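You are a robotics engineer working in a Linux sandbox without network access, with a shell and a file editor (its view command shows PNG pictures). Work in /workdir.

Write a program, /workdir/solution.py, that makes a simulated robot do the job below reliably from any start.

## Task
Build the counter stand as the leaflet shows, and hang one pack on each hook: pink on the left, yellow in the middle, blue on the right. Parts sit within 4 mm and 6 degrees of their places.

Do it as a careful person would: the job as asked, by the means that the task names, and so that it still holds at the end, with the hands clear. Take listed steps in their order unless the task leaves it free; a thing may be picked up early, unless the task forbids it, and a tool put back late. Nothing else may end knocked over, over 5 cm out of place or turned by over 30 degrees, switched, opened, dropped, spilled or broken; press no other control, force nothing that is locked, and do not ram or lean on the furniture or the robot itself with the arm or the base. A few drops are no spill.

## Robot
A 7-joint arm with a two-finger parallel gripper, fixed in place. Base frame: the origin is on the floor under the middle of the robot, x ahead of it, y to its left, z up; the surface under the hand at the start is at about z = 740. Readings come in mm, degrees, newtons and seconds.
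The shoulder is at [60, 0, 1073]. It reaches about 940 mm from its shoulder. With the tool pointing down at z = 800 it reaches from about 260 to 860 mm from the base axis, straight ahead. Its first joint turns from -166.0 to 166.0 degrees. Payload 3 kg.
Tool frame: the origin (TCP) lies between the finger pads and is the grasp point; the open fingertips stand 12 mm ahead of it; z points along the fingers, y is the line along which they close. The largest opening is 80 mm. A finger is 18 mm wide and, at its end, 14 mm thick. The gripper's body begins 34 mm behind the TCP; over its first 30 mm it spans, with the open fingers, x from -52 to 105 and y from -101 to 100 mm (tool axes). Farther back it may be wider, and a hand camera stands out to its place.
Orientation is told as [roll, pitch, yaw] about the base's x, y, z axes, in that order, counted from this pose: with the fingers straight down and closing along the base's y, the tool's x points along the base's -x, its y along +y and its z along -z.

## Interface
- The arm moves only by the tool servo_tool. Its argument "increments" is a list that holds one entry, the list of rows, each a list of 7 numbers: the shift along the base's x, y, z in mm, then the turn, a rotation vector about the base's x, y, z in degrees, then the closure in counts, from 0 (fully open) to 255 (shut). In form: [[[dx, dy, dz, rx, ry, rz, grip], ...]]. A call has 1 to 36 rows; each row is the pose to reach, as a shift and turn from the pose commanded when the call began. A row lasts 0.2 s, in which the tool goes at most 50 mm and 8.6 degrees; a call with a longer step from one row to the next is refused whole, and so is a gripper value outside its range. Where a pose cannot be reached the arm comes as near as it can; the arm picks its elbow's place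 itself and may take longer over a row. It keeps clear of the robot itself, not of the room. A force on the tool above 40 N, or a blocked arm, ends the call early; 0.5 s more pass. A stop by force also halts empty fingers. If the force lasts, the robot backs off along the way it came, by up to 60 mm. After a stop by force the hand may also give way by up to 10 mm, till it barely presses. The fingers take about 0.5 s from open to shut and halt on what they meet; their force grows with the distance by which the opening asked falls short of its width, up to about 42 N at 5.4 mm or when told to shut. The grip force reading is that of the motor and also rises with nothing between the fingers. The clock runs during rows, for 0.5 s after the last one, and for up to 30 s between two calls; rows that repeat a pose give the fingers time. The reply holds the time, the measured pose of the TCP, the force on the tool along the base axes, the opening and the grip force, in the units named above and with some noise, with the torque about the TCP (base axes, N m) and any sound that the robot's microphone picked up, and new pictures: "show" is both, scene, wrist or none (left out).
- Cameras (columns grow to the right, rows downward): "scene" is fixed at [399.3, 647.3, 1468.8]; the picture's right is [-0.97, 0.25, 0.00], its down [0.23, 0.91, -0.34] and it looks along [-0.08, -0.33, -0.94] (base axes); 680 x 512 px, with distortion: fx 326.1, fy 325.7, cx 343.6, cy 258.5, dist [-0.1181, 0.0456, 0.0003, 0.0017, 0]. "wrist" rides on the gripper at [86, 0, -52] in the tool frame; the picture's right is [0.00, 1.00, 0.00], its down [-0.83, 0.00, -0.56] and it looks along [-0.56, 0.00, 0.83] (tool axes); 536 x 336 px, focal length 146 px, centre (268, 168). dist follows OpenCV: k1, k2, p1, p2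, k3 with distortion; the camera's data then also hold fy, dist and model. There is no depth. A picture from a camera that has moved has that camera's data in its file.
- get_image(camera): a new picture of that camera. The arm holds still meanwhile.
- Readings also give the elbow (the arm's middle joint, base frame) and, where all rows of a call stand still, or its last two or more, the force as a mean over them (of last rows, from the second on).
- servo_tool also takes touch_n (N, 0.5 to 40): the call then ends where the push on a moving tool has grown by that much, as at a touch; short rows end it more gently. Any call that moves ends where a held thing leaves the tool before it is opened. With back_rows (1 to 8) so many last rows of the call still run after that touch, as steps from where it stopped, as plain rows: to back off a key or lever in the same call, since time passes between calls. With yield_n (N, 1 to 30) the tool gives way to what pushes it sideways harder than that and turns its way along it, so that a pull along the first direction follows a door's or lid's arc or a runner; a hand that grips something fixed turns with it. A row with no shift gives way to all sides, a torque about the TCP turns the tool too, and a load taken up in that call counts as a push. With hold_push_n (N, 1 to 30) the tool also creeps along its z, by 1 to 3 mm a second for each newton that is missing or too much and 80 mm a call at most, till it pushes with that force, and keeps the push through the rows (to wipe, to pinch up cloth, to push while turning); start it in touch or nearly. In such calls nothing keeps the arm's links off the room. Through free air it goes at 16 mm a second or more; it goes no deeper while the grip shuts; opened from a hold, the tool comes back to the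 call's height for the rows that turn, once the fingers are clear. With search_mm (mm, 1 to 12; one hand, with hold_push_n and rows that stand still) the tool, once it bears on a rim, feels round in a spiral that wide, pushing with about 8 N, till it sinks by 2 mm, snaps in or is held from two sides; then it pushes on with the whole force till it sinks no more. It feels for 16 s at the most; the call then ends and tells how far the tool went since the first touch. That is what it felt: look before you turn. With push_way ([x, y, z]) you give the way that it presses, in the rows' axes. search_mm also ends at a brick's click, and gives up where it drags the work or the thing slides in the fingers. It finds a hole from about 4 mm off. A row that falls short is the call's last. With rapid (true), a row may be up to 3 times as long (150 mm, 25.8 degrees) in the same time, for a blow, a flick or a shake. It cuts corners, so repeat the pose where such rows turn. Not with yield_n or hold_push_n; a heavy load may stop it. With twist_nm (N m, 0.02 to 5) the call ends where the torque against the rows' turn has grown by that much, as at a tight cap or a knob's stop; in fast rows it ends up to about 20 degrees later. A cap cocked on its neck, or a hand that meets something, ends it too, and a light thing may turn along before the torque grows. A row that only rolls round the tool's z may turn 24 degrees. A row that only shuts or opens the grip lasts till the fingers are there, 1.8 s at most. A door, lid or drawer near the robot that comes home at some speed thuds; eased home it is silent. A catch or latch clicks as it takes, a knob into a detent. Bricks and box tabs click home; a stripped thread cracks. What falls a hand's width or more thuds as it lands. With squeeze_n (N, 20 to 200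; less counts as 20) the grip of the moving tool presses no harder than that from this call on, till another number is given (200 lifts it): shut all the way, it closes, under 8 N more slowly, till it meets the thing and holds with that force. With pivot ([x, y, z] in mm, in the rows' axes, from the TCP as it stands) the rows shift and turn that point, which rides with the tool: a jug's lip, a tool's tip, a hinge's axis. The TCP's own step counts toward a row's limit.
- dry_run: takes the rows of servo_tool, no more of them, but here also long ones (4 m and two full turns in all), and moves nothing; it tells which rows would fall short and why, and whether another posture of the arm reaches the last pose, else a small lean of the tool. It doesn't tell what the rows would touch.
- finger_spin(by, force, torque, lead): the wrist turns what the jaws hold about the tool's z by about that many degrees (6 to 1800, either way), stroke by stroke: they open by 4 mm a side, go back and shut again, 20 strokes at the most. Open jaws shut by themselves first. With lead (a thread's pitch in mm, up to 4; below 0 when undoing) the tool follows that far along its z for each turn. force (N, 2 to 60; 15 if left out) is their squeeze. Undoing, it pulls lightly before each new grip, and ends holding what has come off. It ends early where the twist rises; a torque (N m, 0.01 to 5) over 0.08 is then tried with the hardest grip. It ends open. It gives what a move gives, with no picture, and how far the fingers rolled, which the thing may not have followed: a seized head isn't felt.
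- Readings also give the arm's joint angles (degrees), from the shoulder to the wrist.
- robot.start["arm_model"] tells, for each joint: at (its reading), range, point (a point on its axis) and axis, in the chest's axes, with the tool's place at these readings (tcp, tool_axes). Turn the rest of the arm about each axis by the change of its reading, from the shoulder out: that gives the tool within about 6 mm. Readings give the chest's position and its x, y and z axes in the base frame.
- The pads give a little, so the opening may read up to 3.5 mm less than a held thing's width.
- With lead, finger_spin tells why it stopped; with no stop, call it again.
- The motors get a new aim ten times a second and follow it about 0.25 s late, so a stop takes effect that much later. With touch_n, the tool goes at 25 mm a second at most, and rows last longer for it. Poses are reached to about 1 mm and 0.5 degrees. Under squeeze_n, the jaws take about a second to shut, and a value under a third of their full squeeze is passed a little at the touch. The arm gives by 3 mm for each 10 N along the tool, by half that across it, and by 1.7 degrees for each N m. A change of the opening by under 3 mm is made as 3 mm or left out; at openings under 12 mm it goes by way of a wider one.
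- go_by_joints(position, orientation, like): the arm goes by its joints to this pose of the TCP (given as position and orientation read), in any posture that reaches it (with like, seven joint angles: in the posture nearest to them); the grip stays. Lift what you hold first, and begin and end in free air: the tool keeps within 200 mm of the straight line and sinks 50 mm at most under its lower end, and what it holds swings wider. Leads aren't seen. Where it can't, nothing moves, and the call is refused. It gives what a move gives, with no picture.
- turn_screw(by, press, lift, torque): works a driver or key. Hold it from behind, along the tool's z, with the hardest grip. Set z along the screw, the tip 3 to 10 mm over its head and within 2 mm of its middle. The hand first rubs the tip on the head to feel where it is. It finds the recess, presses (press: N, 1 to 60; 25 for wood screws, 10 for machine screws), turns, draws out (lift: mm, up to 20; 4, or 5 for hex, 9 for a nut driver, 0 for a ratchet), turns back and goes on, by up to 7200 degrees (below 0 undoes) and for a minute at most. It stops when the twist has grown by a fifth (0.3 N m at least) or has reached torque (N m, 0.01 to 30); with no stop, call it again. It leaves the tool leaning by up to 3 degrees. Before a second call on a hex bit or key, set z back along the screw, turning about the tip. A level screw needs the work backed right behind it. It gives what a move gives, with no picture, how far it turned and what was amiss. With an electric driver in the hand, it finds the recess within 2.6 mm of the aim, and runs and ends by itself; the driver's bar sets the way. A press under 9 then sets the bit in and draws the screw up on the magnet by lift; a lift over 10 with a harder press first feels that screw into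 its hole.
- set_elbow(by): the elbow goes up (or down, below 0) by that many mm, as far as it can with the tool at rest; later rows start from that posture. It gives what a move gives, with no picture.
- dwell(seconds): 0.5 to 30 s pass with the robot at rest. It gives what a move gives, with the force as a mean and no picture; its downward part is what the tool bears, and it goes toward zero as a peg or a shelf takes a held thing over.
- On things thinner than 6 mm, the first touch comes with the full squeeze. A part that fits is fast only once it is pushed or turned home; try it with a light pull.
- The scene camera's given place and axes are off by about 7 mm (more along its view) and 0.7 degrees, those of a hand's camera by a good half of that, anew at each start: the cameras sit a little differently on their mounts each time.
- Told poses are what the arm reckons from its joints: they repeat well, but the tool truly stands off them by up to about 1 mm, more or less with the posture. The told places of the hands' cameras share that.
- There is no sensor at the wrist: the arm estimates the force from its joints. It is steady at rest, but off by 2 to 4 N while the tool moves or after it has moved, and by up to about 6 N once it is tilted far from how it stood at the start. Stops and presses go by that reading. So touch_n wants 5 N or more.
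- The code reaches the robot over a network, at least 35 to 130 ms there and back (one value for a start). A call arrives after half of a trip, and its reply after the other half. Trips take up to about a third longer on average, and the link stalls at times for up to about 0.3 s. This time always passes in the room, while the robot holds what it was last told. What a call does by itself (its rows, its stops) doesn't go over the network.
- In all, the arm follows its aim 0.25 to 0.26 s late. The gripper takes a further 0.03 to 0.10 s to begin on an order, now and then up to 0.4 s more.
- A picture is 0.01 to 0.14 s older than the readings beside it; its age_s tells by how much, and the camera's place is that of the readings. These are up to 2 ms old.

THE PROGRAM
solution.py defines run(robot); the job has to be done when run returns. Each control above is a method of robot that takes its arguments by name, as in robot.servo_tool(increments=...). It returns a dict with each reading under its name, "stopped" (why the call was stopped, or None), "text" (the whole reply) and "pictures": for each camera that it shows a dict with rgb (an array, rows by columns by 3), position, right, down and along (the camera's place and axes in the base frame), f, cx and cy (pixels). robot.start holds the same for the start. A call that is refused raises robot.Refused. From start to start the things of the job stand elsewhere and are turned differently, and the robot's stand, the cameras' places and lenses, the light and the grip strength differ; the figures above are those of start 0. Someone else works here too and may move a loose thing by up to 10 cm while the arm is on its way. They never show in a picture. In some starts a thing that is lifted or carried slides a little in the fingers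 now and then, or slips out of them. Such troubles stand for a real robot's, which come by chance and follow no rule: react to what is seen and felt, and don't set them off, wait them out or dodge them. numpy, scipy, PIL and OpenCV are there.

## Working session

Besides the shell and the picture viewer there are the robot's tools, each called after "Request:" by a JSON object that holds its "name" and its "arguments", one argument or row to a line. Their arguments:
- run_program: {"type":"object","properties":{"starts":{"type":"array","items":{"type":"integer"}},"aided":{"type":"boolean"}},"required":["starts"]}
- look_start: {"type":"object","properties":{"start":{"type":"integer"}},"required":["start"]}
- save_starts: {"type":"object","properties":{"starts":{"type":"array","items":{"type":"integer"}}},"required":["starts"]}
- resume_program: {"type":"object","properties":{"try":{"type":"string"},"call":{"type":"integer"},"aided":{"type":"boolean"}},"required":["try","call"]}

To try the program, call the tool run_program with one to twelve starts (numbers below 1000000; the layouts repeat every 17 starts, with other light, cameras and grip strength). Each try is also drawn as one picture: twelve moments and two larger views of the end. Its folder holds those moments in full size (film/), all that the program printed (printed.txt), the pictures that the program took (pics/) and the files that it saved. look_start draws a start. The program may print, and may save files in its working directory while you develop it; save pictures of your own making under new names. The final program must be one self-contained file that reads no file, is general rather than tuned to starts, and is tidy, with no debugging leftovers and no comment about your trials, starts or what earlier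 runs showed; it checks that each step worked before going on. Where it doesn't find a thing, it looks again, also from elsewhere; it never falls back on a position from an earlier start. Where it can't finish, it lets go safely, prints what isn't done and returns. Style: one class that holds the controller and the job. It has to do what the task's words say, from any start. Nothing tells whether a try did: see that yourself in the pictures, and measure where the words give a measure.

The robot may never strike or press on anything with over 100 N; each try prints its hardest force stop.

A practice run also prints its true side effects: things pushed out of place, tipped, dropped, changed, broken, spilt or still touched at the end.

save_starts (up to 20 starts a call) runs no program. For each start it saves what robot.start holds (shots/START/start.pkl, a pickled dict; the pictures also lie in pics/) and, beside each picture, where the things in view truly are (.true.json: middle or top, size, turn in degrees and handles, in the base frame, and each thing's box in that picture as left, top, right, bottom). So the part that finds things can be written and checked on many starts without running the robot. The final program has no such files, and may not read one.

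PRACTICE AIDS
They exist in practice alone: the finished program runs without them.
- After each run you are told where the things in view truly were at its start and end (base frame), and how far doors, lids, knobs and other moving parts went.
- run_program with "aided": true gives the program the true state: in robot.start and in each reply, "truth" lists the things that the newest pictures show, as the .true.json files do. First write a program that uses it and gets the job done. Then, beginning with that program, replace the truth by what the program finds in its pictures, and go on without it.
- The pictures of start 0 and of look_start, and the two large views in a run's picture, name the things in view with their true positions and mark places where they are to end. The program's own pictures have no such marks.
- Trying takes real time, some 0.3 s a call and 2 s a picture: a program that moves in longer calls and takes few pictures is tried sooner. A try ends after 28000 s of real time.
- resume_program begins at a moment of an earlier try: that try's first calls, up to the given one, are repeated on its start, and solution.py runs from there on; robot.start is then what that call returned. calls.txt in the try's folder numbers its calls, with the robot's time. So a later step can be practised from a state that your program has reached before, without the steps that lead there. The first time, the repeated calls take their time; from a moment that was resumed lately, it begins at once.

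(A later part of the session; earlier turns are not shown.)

```bash
cd /workdir; ls; ls dev src; wc -l src/*; cat dev/mk.py
```

```text
dev
pics
runs
shots
solution.py
src
start0
v
dev:
all.pkl
arm.py
b1.pkl
b2.pkl
b3.pkl
cs.py
drop.py
ed.py
ev.sh
ex1.py
ex2.py
ex3.py
ex_base.py
fake.py
fitlib.py
founds.py
gd.py
ge.py
gt.py
h1.py
lib.py
log.py
loose.pkl
ls.sh
m_base.py
m_parts.py
mc.py
mce.py
mk.py
ms.py
o2
off.py
phys.py
py
r1.py
r2.py
replay.py
resume.py
rt.py
slides.py
src_v1
src_v2
src_v3
src_v4
src_v5
srch.py
st.py
stray.py
t1.py
t2.py
t3.py
t4.py
t5.py
t6.py
tv.py
ub.pkl
wh2.py
why.py
x1.py
x2.py

src:
a_geometry.py
b2_robot.py
b3_handling.py
b_parts.py
c_vision.py
d_motion.py
e_job.py
   252 src/a_geometry.py
    40 src/b2_robot.py
   211 src/b3_handling.py
   141 src/b_parts.py
   408 src/c_vision.py
   243 src/d_motion.py
   655 src/e_job.py
  1950 total
"""mk.py [dev]: concatenates the pieces into solution.py"""
import sys,glob
def source():
    order=['a_geometry','b_parts','b2_robot','b3_handling','c_vision','d_motion','e_job']
    return ''.join(open(f'/workdir/src/{n}.py').read() for n in order)
if __name__=='__main__':
    s=source()
    for a in sys.argv[1:]: s+='\n'+open(f'/workdir/dev/{a}.py').read()
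    open('/workdir/solution.py','w').write(s); print(len(s.split('\n')),'lines')
```

```bash
cd /workdir/src; cat a_geometry.py b_parts.py b2_robot.py
```

```text
"""Builds the counter stand and hangs the packs on its hooks.

Lengths are in mm, angles in degrees, poses are 4 x 4 matrices.  All work is done in the stand's
frame: its origin lies on the table midway between the sockets, x points to the back, y to the
left and z up.  A part's own frame has these axes when the part is in its place.
"""
import itertools
from functools import partial
from types import SimpleNamespace as Record

import cv2
import numpy as np
from numpy.linalg import inv, norm
from scipy.spatial import cKDTree
from scipy.spatial.transform import Rotation


def pose(x=0.0, y=0.0, z=0.0, rx=0.0, ry=0.0, rz=0.0):
    """A shift with turns about the fixed x, y and z axes, in that order."""
    result = np.eye(4)
    result[:3, :3] = Rotation.from_euler("xyz", [rx, ry, rz], degrees=True).as_matrix()
    result[:3, 3] = x, y, z
    return result


def shifts(points):
    """The poses that shift to these points without a turn."""
    result = np.tile(np.eye(4), points.shape[:-1] + (1, 1))
    result[..., :3, 3] = points
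    return result


def from_twist(twists):
    """The poses of one or many rows of a shift and a rotation vector."""
    twists = np.array(twists, float)
    result = shifts(twists[..., :3])
    result[..., :3, :3] = Rotation.from_rotvec(twists[..., 3:], degrees=True).as_matrix()
    return result


def from_lines(starts, ends, sideways):
    """Poses midway between points, with x along the line and y as near to sideways as can be."""
    x = (ends - starts) / norm(ends - starts, axis=-1, keepdims=True)
    z = np.cross(x, sideways)
    z /= norm(z, axis=-1, keepdims=True)
    result = shifts((starts + ends) / 2)
    result[..., :3, :3] = np.stack([x, np.cross(z, x), z], -1)
    return result


def difference(start, end):
    """The shift and rotation vector, in the outer frame, that lead from one pose to another."""
    turn = Rotation.from_matrix(end[..., :3, :3] @ start[..., :3, :3].swapaxes(-1, -2))
    return np.concatenate([end[..., :3, 3] - start[..., :3, 3], turn.as_rotvec(degrees=True)], -1)


def moved(start, step):
    """A pose after a shift and a turn about its own origin, both given in the outer frame."""
    result = from_twist(step)
    result[..., :3, :3] = result[..., :3, :3] @ start[:3, :3]
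    result[..., :3, 3] += start[:3, 3]
    return result


def around(goal, steps):
    """The poses that lie off a goal by these steps, taken along the outer frame's axes."""
    return moved(goal, difference(np.eye(4), np.array(steps)))


def heading(poses):
    """How far poses are turned about the vertical."""
    return np.degrees(np.arctan2(poses[..., 1, 0] - poses[..., 0, 1], poses[..., 0, 0] + poses[..., 1, 1]))


def interpolate(corners, shift, turn, pause=False):
    """Poses along straight legs, in steps no longer than given; a pause repeats each sharp corner."""
    poses, way = [corners[0]], np.zeros(3)
    for start, end in zip(corners, corners[1:]):
        leg = difference(start, end)
        count = int(np.ceil(max(norm(leg[:3]) / shift, norm(leg[3:]) / turn) - 0.01))
        if pause and count and norm(way) > 10 and way @ leg[:3] < 0.8 * norm(way) * norm(leg[:3]):
            poses.append(start)
        if count:
            poses.extend(moved(start, np.outer(np.arange(1, count + 1) / count, leg)))
            way = leg[:3] / count
    return np.array(poses)


def transform(poses, points):
    """Points in the outer frame of one pose or of each of many."""
    return points @ poses[..., :3, :3].swapaxes(-1, -2) + poses[..., None, :3, 3]


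def lattice(xs, ys, zs):
    return np.stack(np.meshgrid(xs, ys, zs, indexing="ij"), -1).reshape(-1, 3).astype(float)


def ramp(value, low, high):
    return np.clip((value - low) / (high - low), 0, 1)


def cramp(gap):
    """What it costs to work with so little room."""
    return np.maximum(10 - gap, 0) ** 2 / 8


def prism(profile, axis, low, high):
    """The corners of a convex profile drawn out along one axis."""
    count = len(profile)
    corners = np.empty((2 * count, 3))
    corners[:, [a for a in range(3) if a != axis]] = np.tile(profile, (2, 1))
    corners[:, axis] = np.repeat([low, high], count)
    return corners


def box(x0, x1, y0, y1, z0, z1):
    return prism([(x0, y0), (x1, y0), (x1, y1), (x0, y1)], 2, z0, z1)


def wall(outer, inner, low, top, lead, axis, start, end):
    """One side of a slot, with a lead-in at its upper inner edge."""
    profile = [(outer, low), (outer, top), (inner + np.sign(outer - inner) * lead, top),
               (inner, top - 1.6 * lead), (inner, low)]
    return prism(profile, axis, start, end)


def faces(corners):
    """Eight outward planes that bound a prism."""
    count = len(corners) // 2
    triples = [(0, 1, 2), (count, count + 1, count + 2)]
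    triples += [(i % count, (i + 1) % count, count + i % count) for i in range(6)]
    a, b, c = corners[np.array(triples).T]
    normals = np.cross(b - a, c - a)
    normals *= (np.sign((normals * (a - corners.mean(0))).sum(1)) / norm(normals, axis=1))[:, None]
    return np.c_[normals, -(normals * a).sum(1)]


def shape(*solids):
    """A body made of (colour, prism) pairs, with what vision and planning need to know of it."""
    corners = [solid for _, solid in solids]
    planes = np.array([faces(solid) for solid in corners])
    points, ways, shades = [], [], []
    for colour, solid in solids:
        count = len(solid) // 2
        for i in range(count):
            j = (i + 1) % count
            for a, b in solid[[[i, j], [count + i, count + j], [i, count + i]]]:
                length = norm(b - a)
                pieces = int(min(length / 2, 6 + length / 8))
                points += [a + (b - a) * (k + 0.5) / pieces for k in range(pieces)]
                ways += [(b - a) / length] * pieces
                shades += [colour] * pieces
    points, ways = np.array(points), np.array(ways)
    across = np.cross(ways, [0.31, 0.57, 0.76])
    across /= norm(across, axis=1, keepdims=True)
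    angles = (np.arange(24) * np.pi / 12 + 0.05)[:, None, None]
    ring = points + 0.15 * (np.cos(angles) * across + np.sin(angles) * np.cross(ways, across))
    buried = np.any([(ring @ p[:, :3].T + p[:, 3] < 0).all(-1) for p in planes], 0).sum(0)
    real = (buried != 12) & (buried < 23)
    low, high = (np.array([bound(solid, 0) for solid in corners]) for bound in (np.min, np.max))
    centres = (low + high) / 2
    return Record(solids=solids, corners=np.vstack(corners), planes=planes, points=points[real], ways=ways[real],
                  shades=np.array(shades)[real], centres=centres, halves=(high - low) / 2,
                  balance=np.average(centres, 0, (high - low).prod(1)),
                  middle=(low.min(0) + high.max(0)) / 2, size=high.max(0) - low.min(0),
                  colours=sorted({colour for colour, _ in solids} - {"clear"}))


def block(*bounds):
    """The shape of a plain obstacle."""
    return shape(("clear", box(*bounds)))


def point_gaps(offsets, halves):
    """How far points lie outside upright boxes, given from the boxes' centres."""
    return norm(np.maximum(np.abs(offsets) - halves, 0), axis=-1)


def box_gaps(offsets, axes, halves, upright_halves):
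    """How far turned boxes are from upright ones at the least, by their separating axes."""
    own = axes.swapaxes(1, 2)
    crossed = np.cross(own[:, :, None], np.eye(3)).reshape(-1, 9, 3)
    lengths = norm(crossed, axis=2, keepdims=True)
    crossed = np.where(lengths > 0.01, crossed / (lengths + 1e-9), own[:, :1])
    ways = np.concatenate([own, np.broadcast_to(np.eye(3), own.shape), crossed], 1)
    gaps = (np.abs(ways @ offsets[..., None]) - np.abs(ways @ axes) @ halves[..., None]
            - np.abs(ways) @ upright_halves[..., None])
    return gaps[..., 0].max(1)


def hidden(points, eye, body):
    """Whether a body stands between the eye and each point."""
    planes = body.shape.planes @ inv(body.pose)
    near = planes[..., :3] @ points.T + planes[..., 3:] + 0.05
    far = planes[..., :3] @ eye[:, None] + planes[..., 3:]
    with np.errstate(divide="ignore", invalid="ignore"):
        crossing = near / (near - far)
    enter = np.where(far < near, crossing, 0).max(1)
    leave = np.where(far >= near, crossing, 1).min(1)
    return (np.minimum(leave, 1) > np.maximum(enter, 0)).any(0)


def overlap(thing, other):
    """The share of a thing's edges that lie in or close by another thing."""
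    points = transform(inv(other.pose) @ thing.pose, thing.shape.points)
    outside = np.abs(points[:, None] - other.shape.centres) - other.shape.halves
    return np.mean(outside.max(2).min(1) < 6)


def separation(thing, poses, others):
    """The least gap between a thing at each of these poses and other things; below 0 they meet."""
    gaps, halves = np.zeros(len(poses)), thing.shape.halves
    for other in others:
        boxes = inv(other.pose) @ poses[:, None] @ shifts(thing.shape.centres)
        offsets = boxes[:, :, None, :3, 3] - other.shape.centres
        step, part, solid = np.nonzero(point_gaps(offsets, other.shape.halves) < norm(halves, axis=1)[:, None])
        np.minimum.at(gaps, step, box_gaps(offsets[step, part, solid], boxes[step, part, :3, :3], halves[part],
                                           other.shape.halves[solid]))
    return gaps


def top_over(thing, spot):
    """The highest point of a thing over a spot inside it."""
    line = transform(thing.pose, spot[None]) + lattice(0, 0, range(100))
    gaps = point_gaps(transform(inv(thing.pose), line)[:, None] - thing.shape.centres, thing.shape.halves)
    return line[np.flatnonzero(gaps.min(1) < 0.5)[-1]]


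def middle_of(thing):
    return thing.pose @ shifts(thing.shape.middle)


def grounded(thing):
    """A thing's pose when it is shifted, without a turn, onto the table at the origin."""
    return pose(*-middle_of(thing)[:2, 3], -transform(thing.pose, thing.shape.corners)[:, 2].min()) @ thing.pose


def turned(thing, turns):
    """A thing's poses after turns about its own middle."""
    return middle_of(thing) @ turns @ shifts(-thing.shape.middle)


def levelled(thing):
    """The pose of a long thing once it has rolled onto its nearest face."""
    axis = thing.shape.size.argmax()
    _, first, second = np.roll(thing.pose[2, :3], -axis)
    roll = (np.degrees(np.arctan2(second, first)) + 45) % 90 - 45
    return turned(thing, from_twist(roll * np.eye(6)[3 + axis]))


QUARTER_TURNS = from_twist(np.pad(Rotation.create_group("O").as_rotvec(degrees=True), ((0, 0), (3, 0))))

SIDES = (1, -1)

# The stand's measures.
POST_Y = 140.0
SOCKET_FLOOR = 14.3
CRADLE_FLOORS = (91.5, 213.5)
CRADLE_X = -12.3
SLOT_FLOOR = 264.3
POST_LENGTH = 284.5
CHANNEL_X = -99.0
CHANNEL_FLOOR = 16.0
NOTCHES = {"pink": 85.0, "yellow": 0.0, "blue": -85.0}
BAR_HEIGHT = 22.0
NOTCH_FLOOR = 17.0
HOOK_DROOP = -2.0
ARM_TOP = -14.2
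PACK_X = -34.0
HOLE = (72.0, 84.3)
HEADER_TAB = 8.0


def base_shape():
    solids = [("white", box(-109.8, 39.3, -164.5, 164.5, 2.3, 12.6))]
    for s in SIDES:
        solids.append(("dark", wall(CHANNEL_X + 5.8 * s, CHANNEL_X + 2 * s, 12.6, 24.2, 1, 1, -124.7, 124.7)))
        solids.append(("dark", box(CHANNEL_X - 2, CHANNEL_X + 2, 121.8 * s, 124.7 * s, 12.6, 24.2)))
        for y in (POST_Y, -POST_Y):
            solids.append(("white", wall(12.2 * s, 8.2 * s, 12.6, 47.2, 1.5, 1, y - 14.2, y + 14.2)))
            solids.append(("white", wall(y + 14.2 * s, y + 10.2 * s, 12.6, 47.2, 1.5, 0, -8.2, 8.2)))
    return shape(*solids)


def upright_shape():
    solids = [("white", box(-8, 8, -10, 10, 0, SLOT_FLOOR))]
    solids += [("white", wall(8 * s, 2 * s, SLOT_FLOOR, POST_LENGTH, 2.9, 1, -10, 10)) for s in SIDES]
    for z in CRADLE_FLOORS:
        solids.append(("dark", box(-20.5, -8, -10, 10, z - 7, z)))
        solids.append(("dark", wall(-20.5, -16.5, z, z + 16.5, 1.6, 1, -10, 10)))
    return shape(*solids)


def bar_shape():
    profile = [(-4, 0), (4, 0), (4, 14.8), (2.6, NOTCH_FLOOR), (-2.6, NOTCH_FLOOR), (-4, 14.8)]
    solids = [prism(profile, 1, -150.7, 150.7)]
    for s in SIDES:
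        solids.append(box(-7.9, 7.9, 150.7 * s, 157 * s, 0, BAR_HEIGHT))
        solids.append(wall(150.7 * s, 94.5 * s, 1, BAR_HEIGHT, 1.9, 0, -4, 4))
        land = [(9.5, 1), (75.5, 1), (75.5, 19), (73.6, BAR_HEIGHT), (11.4, BAR_HEIGHT), (9.5, 19)]
        solids.append(prism(np.array(land) * (s, 1), 0, -4, 4))
    return shape(*[("orange", solid) for solid in solids])


def hook_shape():
    tip = [(-54.1, ARM_TOP), (-54.1, ARM_TOP - 2.9), (-60.8, -12.4), (-60.8, -11.4)]
    solids = [box(-7.7, 7.4, -8.7, 8.7, 0, 18.8), box(-7.7, -4.1, -8.7, 8.7, -17.5, 0),
              box(4.1, 7.4, -8.7, 8.7, -10.7, 0), box(-54.1, -7.7, -4.1, 4.1, ARM_TOP - 2.9, ARM_TOP),
              prism(tip, 1, -4.1, 4.1)]
    return shape(*[("dark", solid) for solid in solids])


def pack_shape(colour):
    spans = [(-32, 32, 0, HOLE[0]), (-32, -10, *HOLE), (10, 32, *HOLE), (-32, 32, HOLE[1], 91)]
    return shape(*[(colour, box(-1.1, 1.1, *span)) for span in spans], ("clear", box(-7, 7, -25, 25, 13, 55)))


def header_shape():
    tab = [(-128, HEADER_TAB), (-128, 4), (-124, 0), (124, 0), (128, 4), (128, HEADER_TAB)]
    return shape(("purple", box(-1.5, 1.5, -154, 154, HEADER_TAB, 68)), ("purple", prism(tab, 0, -1.5, 1.5)))


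def card_marks(colour, half_length, rows, top):
    along = np.linspace(4 - half_length, half_length - 4, 11)
    around = np.vstack([lattice(0, (half_length + 7, -half_length - 7), np.linspace(*rows, 3)),
                        lattice(0, along[::3], (-7, top + 7))])
    return [(colour, lattice(0, along, rows), 1.15), (colour, around, -0.7)]


def pack_kind(colour):
    face = np.vstack([lattice(0, (-28, -16, 16, 28), (61, 74, 87)), lattice(0, (-29, 29), (20, 40))])
    around = np.vstack([lattice(0, (-39, 39), (40, 64, 86)), lattice(0, (-24, 0, 24), 98)])
    return Record(shape=pack_shape(colour), key=(0, 0, 63), cell=4, rest=pose(z=8), two_faced=True,
                  marks=[(colour, face, 1), (colour, around, -0.7)])


BASE_RIM = np.vstack([lattice((-124, 53), np.linspace(-150, 150, 5), 6), lattice((-95, -55, -15), (-178, 178), 6)])

# For each kind of thing: its shape; a key point that shows its first colour and the grid on which
# that point is sought; how it stands in its holder; whether it is the same after half a turn; and
# marks, groups of points that do (weight above 0) or do not (below 0) show a colour.
KINDS = {
    "base": Record(
        shape=base_shape(), key=(-35, 0, 12), cell=12, rest=pose(), two_faced=False,
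        marks=[("bright", lattice((-80, -50, -22, 30), np.linspace(-155, 155, 6), 12), 1.6),
               ("bright", lattice(CHANNEL_X, np.linspace(-115, 115, 9), 22), -0.6),
               ("bright", BASE_RIM, -0.7), ("white", BASE_RIM, -0.3), ("dark", BASE_RIM, -1.2)]),
    "leaflet": Record(
        shape=shape(("white", box(-1, 1, -215, 215, 0, 298))), key=(0, 0, 8), cell=8, rest=pose(ry=30),
        two_faced=False,
        marks=[("white", np.vstack([lattice(0, np.linspace(-205, 205, 9), 7), lattice(0, (-207, 207), (35, 70))]), 1),
               ("white", np.vstack([lattice(0, np.linspace(-205, 205, 9), -9), lattice(0, (-226, 226), (10, 40))]), -1)]),
    "upright": Record(
        shape=upright_shape(), key=(-16, 0, 96), cell=4, rest=pose(z=8), two_faced=False,
        marks=[("dark", lattice(-17, (-5, 5), (90, 102, 212, 224)), 0.6),
               ("white", lattice(0, (-5, 5), (55, 70, 140, 160, 180, 255, 275)), 0.4),
               ("dark", lattice(-17, (-19, 19), (96, 218)), -0.3),
               ("dark", lattice(-12, 0, (68, 126, 190, 248)), -0.3)]),
    "bar": Record(
        shape=bar_shape(), key=(0, 0, 9), cell=4, rest=pose(z=4), two_faced=True,
        marks=[("orange", lattice(0, np.linspace(-152, 152, 17), 10), 1),
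               ("orange", lattice((-3, 3), (-165, 165), (7, 15)), -0.3),
               ("orange", np.vstack([lattice((-16, 16), (-120, -40, 40, 120), 10),
                                     lattice(0, (-120, 120), (-10, 32))]), -0.3)]),
    "strip": Record(
        shape=shape(("yellow", box(-1.5, 1.5, -120, 120, 0, 35))), key=(0, 0, 29), cell=4, rest=pose(z=8),
        two_faced=True, marks=card_marks("yellow", 120, (4, 31), 35)),
    "header": Record(
        shape=header_shape(), key=(0, 0, 58), cell=5, rest=pose(z=8), two_faced=True,
        marks=card_marks("purple", 154, (12, 56, 63), 68)),
    "hook": Record(
        shape=hook_shape(), key=(0, 0, 9), cell=3, rest=pose(z=40, ry=HOOK_DROOP), two_faced=False,
        marks=[("dark", np.vstack([lattice((-4, 4), (-5, 5), (4, 15)), lattice(-6, (-5, 5), -10)]), 0.5),
               ("dark", lattice(np.linspace(-18, -55, 6), 0, -15.5), 0.5),
               ("dark", np.vstack([lattice((-30, -50), (-11, 11), -15.5), [(-70, 0, -14), (-35, 0, 2), (-35, 0, -30)],
                                   [(0, 18, 12), (0, -18, 12), (17, 0, 12), (0, 0, 29)]]), -0.6)]),
    **{colour: pack_kind(colour) for colour in NOTCHES},
}

# Points in a card's print or in its notches, which tell which way up it is.
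BLANKS = {"strip": lattice(0, np.linspace(-62, 62, 40), (23, 25.5, 28)),
          "header": lattice(0, (-149, -142, -135, 135, 142, 149), (2, 4))}

# What holds a part that stands ready, in that part's frame.
HOLDERS = {"upright": block(-13, 13, -15, 15, -8, 29), "hook": block(-4, 4, -20, 20, -40, 0),
           **dict.fromkeys(NOTCHES, block(-6, 6, -38, 38, -8, 12))}


def new_thing(name, place, views=(), body=None):
    """A thing is sure while its pose is known, and astray once it has left where it stood ready."""
    kind = KINDS.get(name)
    return Record(name=name, kind=kind, shape=body or kind.shape, pose=place, origin=place, views=list(views), score=0,
                  sure=True, astray=False)

# The tool with its fingers straight down and its camera towards -x.
DOWN = np.diag([-1.0, 1.0, -1.0, 1.0])

# The shut hand in the tool's frame: its body, its fingers and what stands out above them.
FINGER = [box(-9, 9, 0, 15, -6, 12), box(-10, 10, 3, 21, -14, -6), box(-10.5, 10.5, 7, 26, -34, -14)]
HAND = np.array([box(-21, 21, -101, 101, -62, -34), *(solid * (1, s, 1) for s in SIDES for solid in FINGER),
                 box(-31, 31, -101, 101, -105, -55), box(-52, -28, -16, 16, -92, -45), box(72, 105, -15, 15, -80, -42),
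                 box(28, 72, -15, 15, -100, -60), box(-25, 25, -100, 105, -145, -105)])
HAND_SIDES = np.array([0, 1, 1, 1, -1, -1, -1, 0, 0, 0, 0, 0])
HAND_HALVES = np.ptp(HAND, axis=1) / 2

# Balls that cover the arm: sideways, lengthways and radius on the forearm, from the wrist; and
# outwards, along the tool and radius on the wrist.
FOREARM = np.array([(55, 0, 55), (80, 0, 50), (90, -55, 40), (85, -95, 36), (70, -135, 38), (45, -180, 48),
                    (0, -220, 60), (0, -300, 60), (0, -380, 62)])
WRIST = np.array([(0, 0, 52), (44, 0, 50), (88, -35, 48), (88, 10, 48), (88, 55, 47), (88, 85, 45)])
TRUNK = block(-200, 110, -110, 110, -900, 100)
SCENE_CAMERA = block(-45, 45, -45, 45, -25, 300)

# The joints keep off a stretched elbow, a straight wrist and an elbow swung far out.
EASY_LOW = (-180, -180, -100, 36, -180, 0, -360)
EASY_HIGH = (180, 180, 100, 180, 180, 180, 360)
EASE_PER_DEGREE = np.array([1, 1, 0.5, 0.7, 1, 0.8, 1])

# A gap that is wide enough, the height of the holders' plates, and that of all that may lie unseen.
ROOMY = 20.0
PLATES = 8.0
CLUTTER = 42.0


def fingertips(tools, widths):
    """Where the two fingers end as they come down on a part of some width."""
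    return transform(tools, np.multiply.outer(widths / 2 + 10, lattice(0, SIDES, 0)) + (0, 0, 12))


def hand_solids(openings):
    """The corners of the hand's boxes at one opening or at each of many."""
    return HAND + np.multiply.outer(openings, HAND_SIDES)[..., None, None] * (0, 0.5, 0)
```

```bash
cd /workdir/src; cat b3_handling.py
```

```text
# A grasp: the tool's pose in the part's frame, the part's width there, how much deeper the fingers
# feel for the surface under a thin part, whether the part cannot swivel in it, and how little it is liked.
GRASP = np.dtype([("pose", float, (4, 4)), ("width", float), ("sink", float), ("firm", bool), ("cost", float)])


def usual_grasps(width, headings, spots, pitches):
    """Grasps from above at spots given as (towards the camera, up); the first spot and pitch are the best."""
    return [(pose(rz=yaw) @ pose(x=-spot[0], z=spot[1], ry=pitch) @ DOWN, width, 0, True,
             abs(pitch - pitches[0]) / 12 + norm(np.subtract(spot, spots[0]) / (20, 5)))
            for yaw, spot, pitch in itertools.product(headings, spots, pitches)]


def blister_grasps():
    """Grasps on a pack's blister, with the fingertips just off the card."""
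    turns = [turn for turn in QUARTER_TURNS if turn[0, 2] < -0.5 and abs(turn[2, 1]) > 0.5]
    return [(pose(1.7, 0, 34) @ turn @ pose(ry=pitch) @ pose(x=8 * np.sign(pitch), z=-12.3), 45, 0, True,
             7 + abs(pitch) / 3) for turn in turns for pitch in (0, -12, 12)]


def other_grasps(body, cores, pitches):
    """Grasps on a part's cores from all sides, as far as the hand keeps clear of the rest of it."""
    grasps = []
    for core, turn, offset, pitch, deep in itertools.product(cores, QUARTER_TURNS, OFFSETS, pitches, (True, False)):
        length, width, depth = np.abs(np.ptp(core, axis=0) @ turn[:3, :3])
        thin, flush = depth < 5 and width > 20, abs(body.size @ turn[:3, 2]) < 5
        if width > 70 or abs(offset) > max(length / 2 - 6, 0) or flush and pitch or depth < 15 and not deep:
            continue
        reach = -1.5 if thin else np.clip(depth - 1.5, 6.5, 16) - 4 * (not deep)
        cos, sin = np.cos(np.radians(pitch)), abs(np.sin(np.radians(pitch)))
        pad = reach - depth / 2 - 9 * (cos + sin)
        tool = shifts(core.mean(0)) @ turn @ pose(x=offset, z=pad, ry=pitch) @ pose(z=-3)
        centres = transform(tool, hand_solids(width + 6).mean(1))
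        part, solid = np.indices((len(HAND), len(body.centres))).reshape(2, -1)
        gaps = box_gaps(centres[part] - body.centres[solid], np.tile(tool[:3, :3], (len(part), 1, 1)),
                        HAND_HALVES[part], body.halves[solid])
        if gaps.min() > 2:
            slight = max(width, min(length, depth)) < 10
            cost = 6 + abs(pitch) / (6 if thin else 15) + np.hypot(offset, pad) / 20 + 5 * (not deep) + 4 * slight
            grasps.append((tool, width, thin * 10 / cos, not (slight and width < 5), cost))
    return grasps


def slot_tries(slack, last_slack):
    """Shifts with which a part is tried in a slot, each with how far short of its place it may seem to stop."""
    nudges = [(0, 0), (0, 0), (1.5, 0), (-1.5, 0), (0, 2), (0, -2), (0, 6), (0, -6)]
    return [(x, y, 0, slack) for x, y in nudges] + [(0, 0, 0, last_slack)]


def handling(name, spare, usual, entry, tries, cores, rolls=(0,), rests=(), perches=(), pitches=5, special=()):
    """How a kind of part is taken and put.

    The fingers open by a spare width to take it, and a roll tips the hand away from a neighbour.  The
    entry is the way into its place, as poses in the frame of that place.  To be taken anew, it is
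    set down on the table in one of its rests, or on top of an upright in one of its perches.  To be
    dragged, it is pressed at one of its spots.
    """
    grasps = np.rec.array([*usual, *special, *other_grasps(KINDS[name].shape, cores, PITCHES[:pitches])], GRASP)
    spots = [core.mean(0) + offset * np.eye(3)[np.ptp(core, axis=0).argmax()]
             for core in cores for offset in OFFSETS if abs(offset) < np.ptp(core, axis=0).max() / 2 - 6]
    return Record(spare=spare, usual=grasps[:len(usual)], grasps=grasps, entry=entry, tries=tries, rolls=rolls,
                  rests=rests, perches=perches, spots=spots)


def spun(poses, yaws=range(0, 360, 30)):
    return [pose(rz=yaw) @ each for yaw in yaws for each in poses]


def flat(height, middle):
    """The poses of a part that lies on either face, with its middle over the origin."""
    return [pose(z=height, ry=90 * s) @ pose(z=-middle) for s in SIDES]


ACROSS = (90, -90)
LEANS = (0, -12, 12, -24, 24, -6, 6, -16, 16, -19, 20, 30, 36)
ROLLS = (0, -6, 6, -11, 11, -17, 17)
OFFSETS = (0, -25, 25, -45, 45, -60, 60, -110, 110)
PITCHES = (0, -22, 22, -45, 45, -11, 11, -33, 33)
HOOK_LYING = [pose(z=7.4, ry=90) @ pose(z=-3), *(pose(z=8.7, rx=90 * s, rz=90) @ pose(x=5, z=-3) for s in SIDES)]
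POST_LYING = [flat(8, 142)[0], *(pose(z=10, rx=90 * s) @ pose(z=-142) for s in SIDES)]
HANDLING = {
    "upright": handling(
        "upright", 24, usual_grasps(20, (0,), [(0, 264)], (-25, -15, -35, 0)), [pose(z=58), pose(z=-4.5)],
        slot_tries(5, 12), [box(-8, 8, -10, 10, 0, POST_LENGTH)],
        rests=POST_LYING, perches=spun(POST_LYING)),
    "strip": handling(
        "strip", 11, usual_grasps(3, ACROSS, [(30, 31), (30, 35), (30, 39)], LEANS[:3]), [pose(z=40), pose(z=-3)],
        slot_tries(5, 16), [box(-1.5, 1.5, -120, 120, 0, 35)], ROLLS, [pose()], spun(flat(1.5, 17.5))),
    "bar": handling(
        "bar", 16, usual_grasps(8, ACROSS, [(0, 15), *itertools.product((22, -22, 55, -55), (18, 24.5))], LEANS[:5]),
        [pose(-25, 3, 29), pose(-4, 3, 23, rz=-1.5), pose(-4, -1.5, 23, rz=-1.5), pose(0.3, -1.5, 23), pose(0.3, 0, 19),
         pose(z=-4)], slot_tries(3, 7),
        [box(-4, 4, near * s, far * s, 0, BAR_HEIGHT) for s in SIDES for near, far in ((9.5, 75.5), (95, 130))],
        ROLLS, [pose()], spun(flat(4, 10))),
    "hook": handling(
        "hook", 16, usual_grasps(15.1, ACROSS, [(0, 14)], LEANS),
        [pose(-2, 0, 42), pose(-2, 0, 13), pose(0.3, 0, 13), pose(z=-3)], slot_tries(3.5, 4.5),
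        [*(box(-7.7, 7.4, -8.7, 8.7, low, 18.8) for low in (0, -17.5)), box(-48, -32, -4.1, 4.1, -17.1, ARM_TOP)],
        rests=[pose(z=17.5), *HOOK_LYING], perches=spun(HOOK_LYING, (-30, 0, 30, 150, 180, 210)), pitches=9,
        special=usual_grasps(15.1, ACROSS, [(5, 14), (-5, 14)], LEANS[:5])),
    "header": handling(
        "header", 17, usual_grasps(3, ACROSS, [(0, 56), (30, 56)], LEANS[:5]),
        [pose(z=50, ry=2.5), pose(z=-4, ry=2.5)], slot_tries(13, 17), [box(-1.5, 1.5, -124, 124, 0, 68)],
        rests=[pose()], perches=spun(flat(1.5, 35))),
    **dict.fromkeys(NOTCHES, handling(
        "pink", 11, usual_grasps(2.2, ACROSS, [(-21, 92.5)], LEANS[:7]),
        [pose(x=-42, z=32), pose(x=-40, z=6), pose(z=6), pose(z=0.7)],
        [(0, y, z, 15) for y, z in ((0, 0), (0, 4), (0, -4), (0, 8), (5, 1), (-5, 1))],
        [box(-1.1, 1.1, -32, 32, 0, 91)], perches=spun(flat(7, 37)), special=blister_grasps())),
}
SET_DOWN = [pose(z=40), pose(z=7), pose(z=-5)]
BACK = pose(z=-52)
LEVEL = 0.15
LIFT = pose(z=52)
SLIDES = np.arange(-1.0, 36)
SWINGS = [pose(), *(pose(rx=roll) for roll in (-2.5, 2.5, -5, 5, -8, 8)), *(pose(ry=pitch) for pitch in (-6, 6, -14, 14))]

# Poses of the tool whose shut fingertips touch the origin; ways in which a part may be dragged, and how far.
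PRESSES = np.array([pose(ry=pitch, rz=yaw) @ DOWN @ pose(x=9 * np.sign(pitch), z=-12)
                    for yaw in range(0, 360, 30) for pitch in (0, 15, -15, 30, 45, 60)])
DRAG_WAYS = np.array([pose(rz=yaw)[:3, 0] for yaw in range(0, 360, 15)])
DRAG_LENGTHS = (20, 45, 80, 130)
STRAINED = 17.0
HOPELESS = 45.0


def grasps_for(thing):
    """A part's grasps; to pinch a card that lies aslant, both fingers come down to its lower edge."""
    grasps = HANDLING[thing.name].grasps.copy()
    for grasp, flip in itertools.product(grasps, (0, 180) if abs(thing.pose[2, 0]) > 0.87 else ()):
        at = thing.pose @ pose(rz=flip)
        tips = at @ grasp.pose @ pose(z=12)
        if grasp.sink and tips[2, 2] < 0:
            across = tips[:3, 1]
            turn = np.degrees(np.cross(across, across * (1, 1, 0)))
            grasp.pose = inv(at) @ moved(tips, np.r_[0, 0, -abs(across[2]) * grasp.width / 2, turn]) @ pose(z=-12)
    return grasps


def opening_for(thing, width, roll=0):
    return np.minimum(width + HANDLING[thing.name].spare + abs(roll) / 5, 80)


COUNTS = {"leaflet": 1, "header": 1, "strip": 1, "bar": 2, "upright": 2, "pink": 2, "yellow": 2, "blue": 2, "hook": 6}
SPREADS = {"base": (8, 8, 0, 0, 0, 3), "leaflet": (8, 8, 4, 0, 0, 3), "bar": (4, 8, 5, 1.5, 0, 3),
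           "strip": (4, 8, 4, 0.5, 3, 3), "header": (4, 8, 4, 0.5, 2, 3)}
CLEAR_SCORE = 0.65
FAIR_SCORE = 0.38
LEAST_MATCH = 0.22
TRIES = 24
MOVES = 130
PATIENCE = 4500.0

TABLE_HEIGHT = 740.0
TABLE = np.array([(-300, 330), (-560, 640)])
MAP_CELL = 10
PARKING = (-200, 0)
SEARCH_SPOTS = [(-100, 300), (-100, 0), (-130, -300), (120, -300), (120, 0), (0, 500), (-50, -480)]


def on_map(values, points):
    """What a map of the table holds for the spots under these points."""
    cells = np.clip((points[..., :2] - TABLE[:, 0]) // MAP_CELL, 0, np.subtract(values.shape, 1)).astype(int)
    return values[cells[..., 0], cells[..., 1]]


def stations(*rows):
    """Poses of the tool from rows of (x, y, z, pitch, yaw)."""
    return np.array([pose(x, y, z, ry=pitch, rz=yaw) @ DOWN for x, y, z, pitch, yaw in rows])


# The line, in the tool's frame, along which its camera sees best; and poses from which it looks.
SIGHT = np.array([-0.34, 0, 0.94])
OVERVIEW = stations((-170, -330, 345, 0, 0), (-150, -110, 345, 0, -40), (-130, 130, 345, 0, 40), (-150, 390, 345, 0, 0))
BASE_VIEWS = stations((-60, 40, 120, 0, 80), (-10, 0, 150, -20, 30), (-90, 0, 130, 22, 0), (-60, -20, 120, 0, -80))
STOCK_VIEWS = stations((-190, -230, 220, -10, -25), (-190, -410, 220, -10, 15))
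POST_VIEWS = stations((-90, 70, 280, -8, 0), (-90, -70, 280, -8, 0))
FRONT_VIEWS = stations((-170, 60, 230, -25, 0), (-170, -60, 300, -25, 0))
HOME = pose(-150, 0, 400) @ DOWN
ALOFT = pose(-170, 0, 500) @ DOWN
TWISTED = 80


class StandBuilder:
    """Finds the parts with the cameras, and puts them together in the leaflet's order.

    A step that goes wrong raises RuntimeError, and is tried again from what the cameras then show.
    """

    def __init__(self, robot):
        self.robot, self.reply = robot, robot.start
        model, chest = self.reply["arm_model"], np.array(self.reply["chest position"])
        tool = pose(*(chest + model["tcp"]))
        tool[:3, :3] = Rotation.from_matrix(np.transpose(model["tool_axes"])).as_matrix()
        low, high = np.transpose(model["range"])
        self.arm = Record(zero=np.array(model["at"]), points=chest + model["point"], tool=tool,
                          axes=model["axis"] / norm(model["axis"], axis=1, keepdims=True),
                          low=np.maximum(low, EASY_LOW), high=np.minimum(high, EASY_HIGH))
        self.scene_camera = self.reply["pictures"]["scene"]["position"]
        self.frame = pose(z=TABLE_HEIGHT)
        self.mount, self.eye = None, np.eye(4)
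        self.white, self.table_tint, self.hand_rim = np.ones(3, np.float32), np.full(3, 9.0), 31
        self.room = np.zeros(np.ptp(TABLE, axis=1) // MAP_CELL)
        self.margin = np.ones_like(self.room)
        self.random = np.random.default_rng(0)
        self.things, self.snags, self.dragged, self.ways_in, self.places = [], [], [], [], self._places()
        self.opening, self.held, self.held_width, self.grip = 80.0, None, 0.0, np.eye(4)
        self.hand = None
        self.mishap, self.inspected = None, False
```

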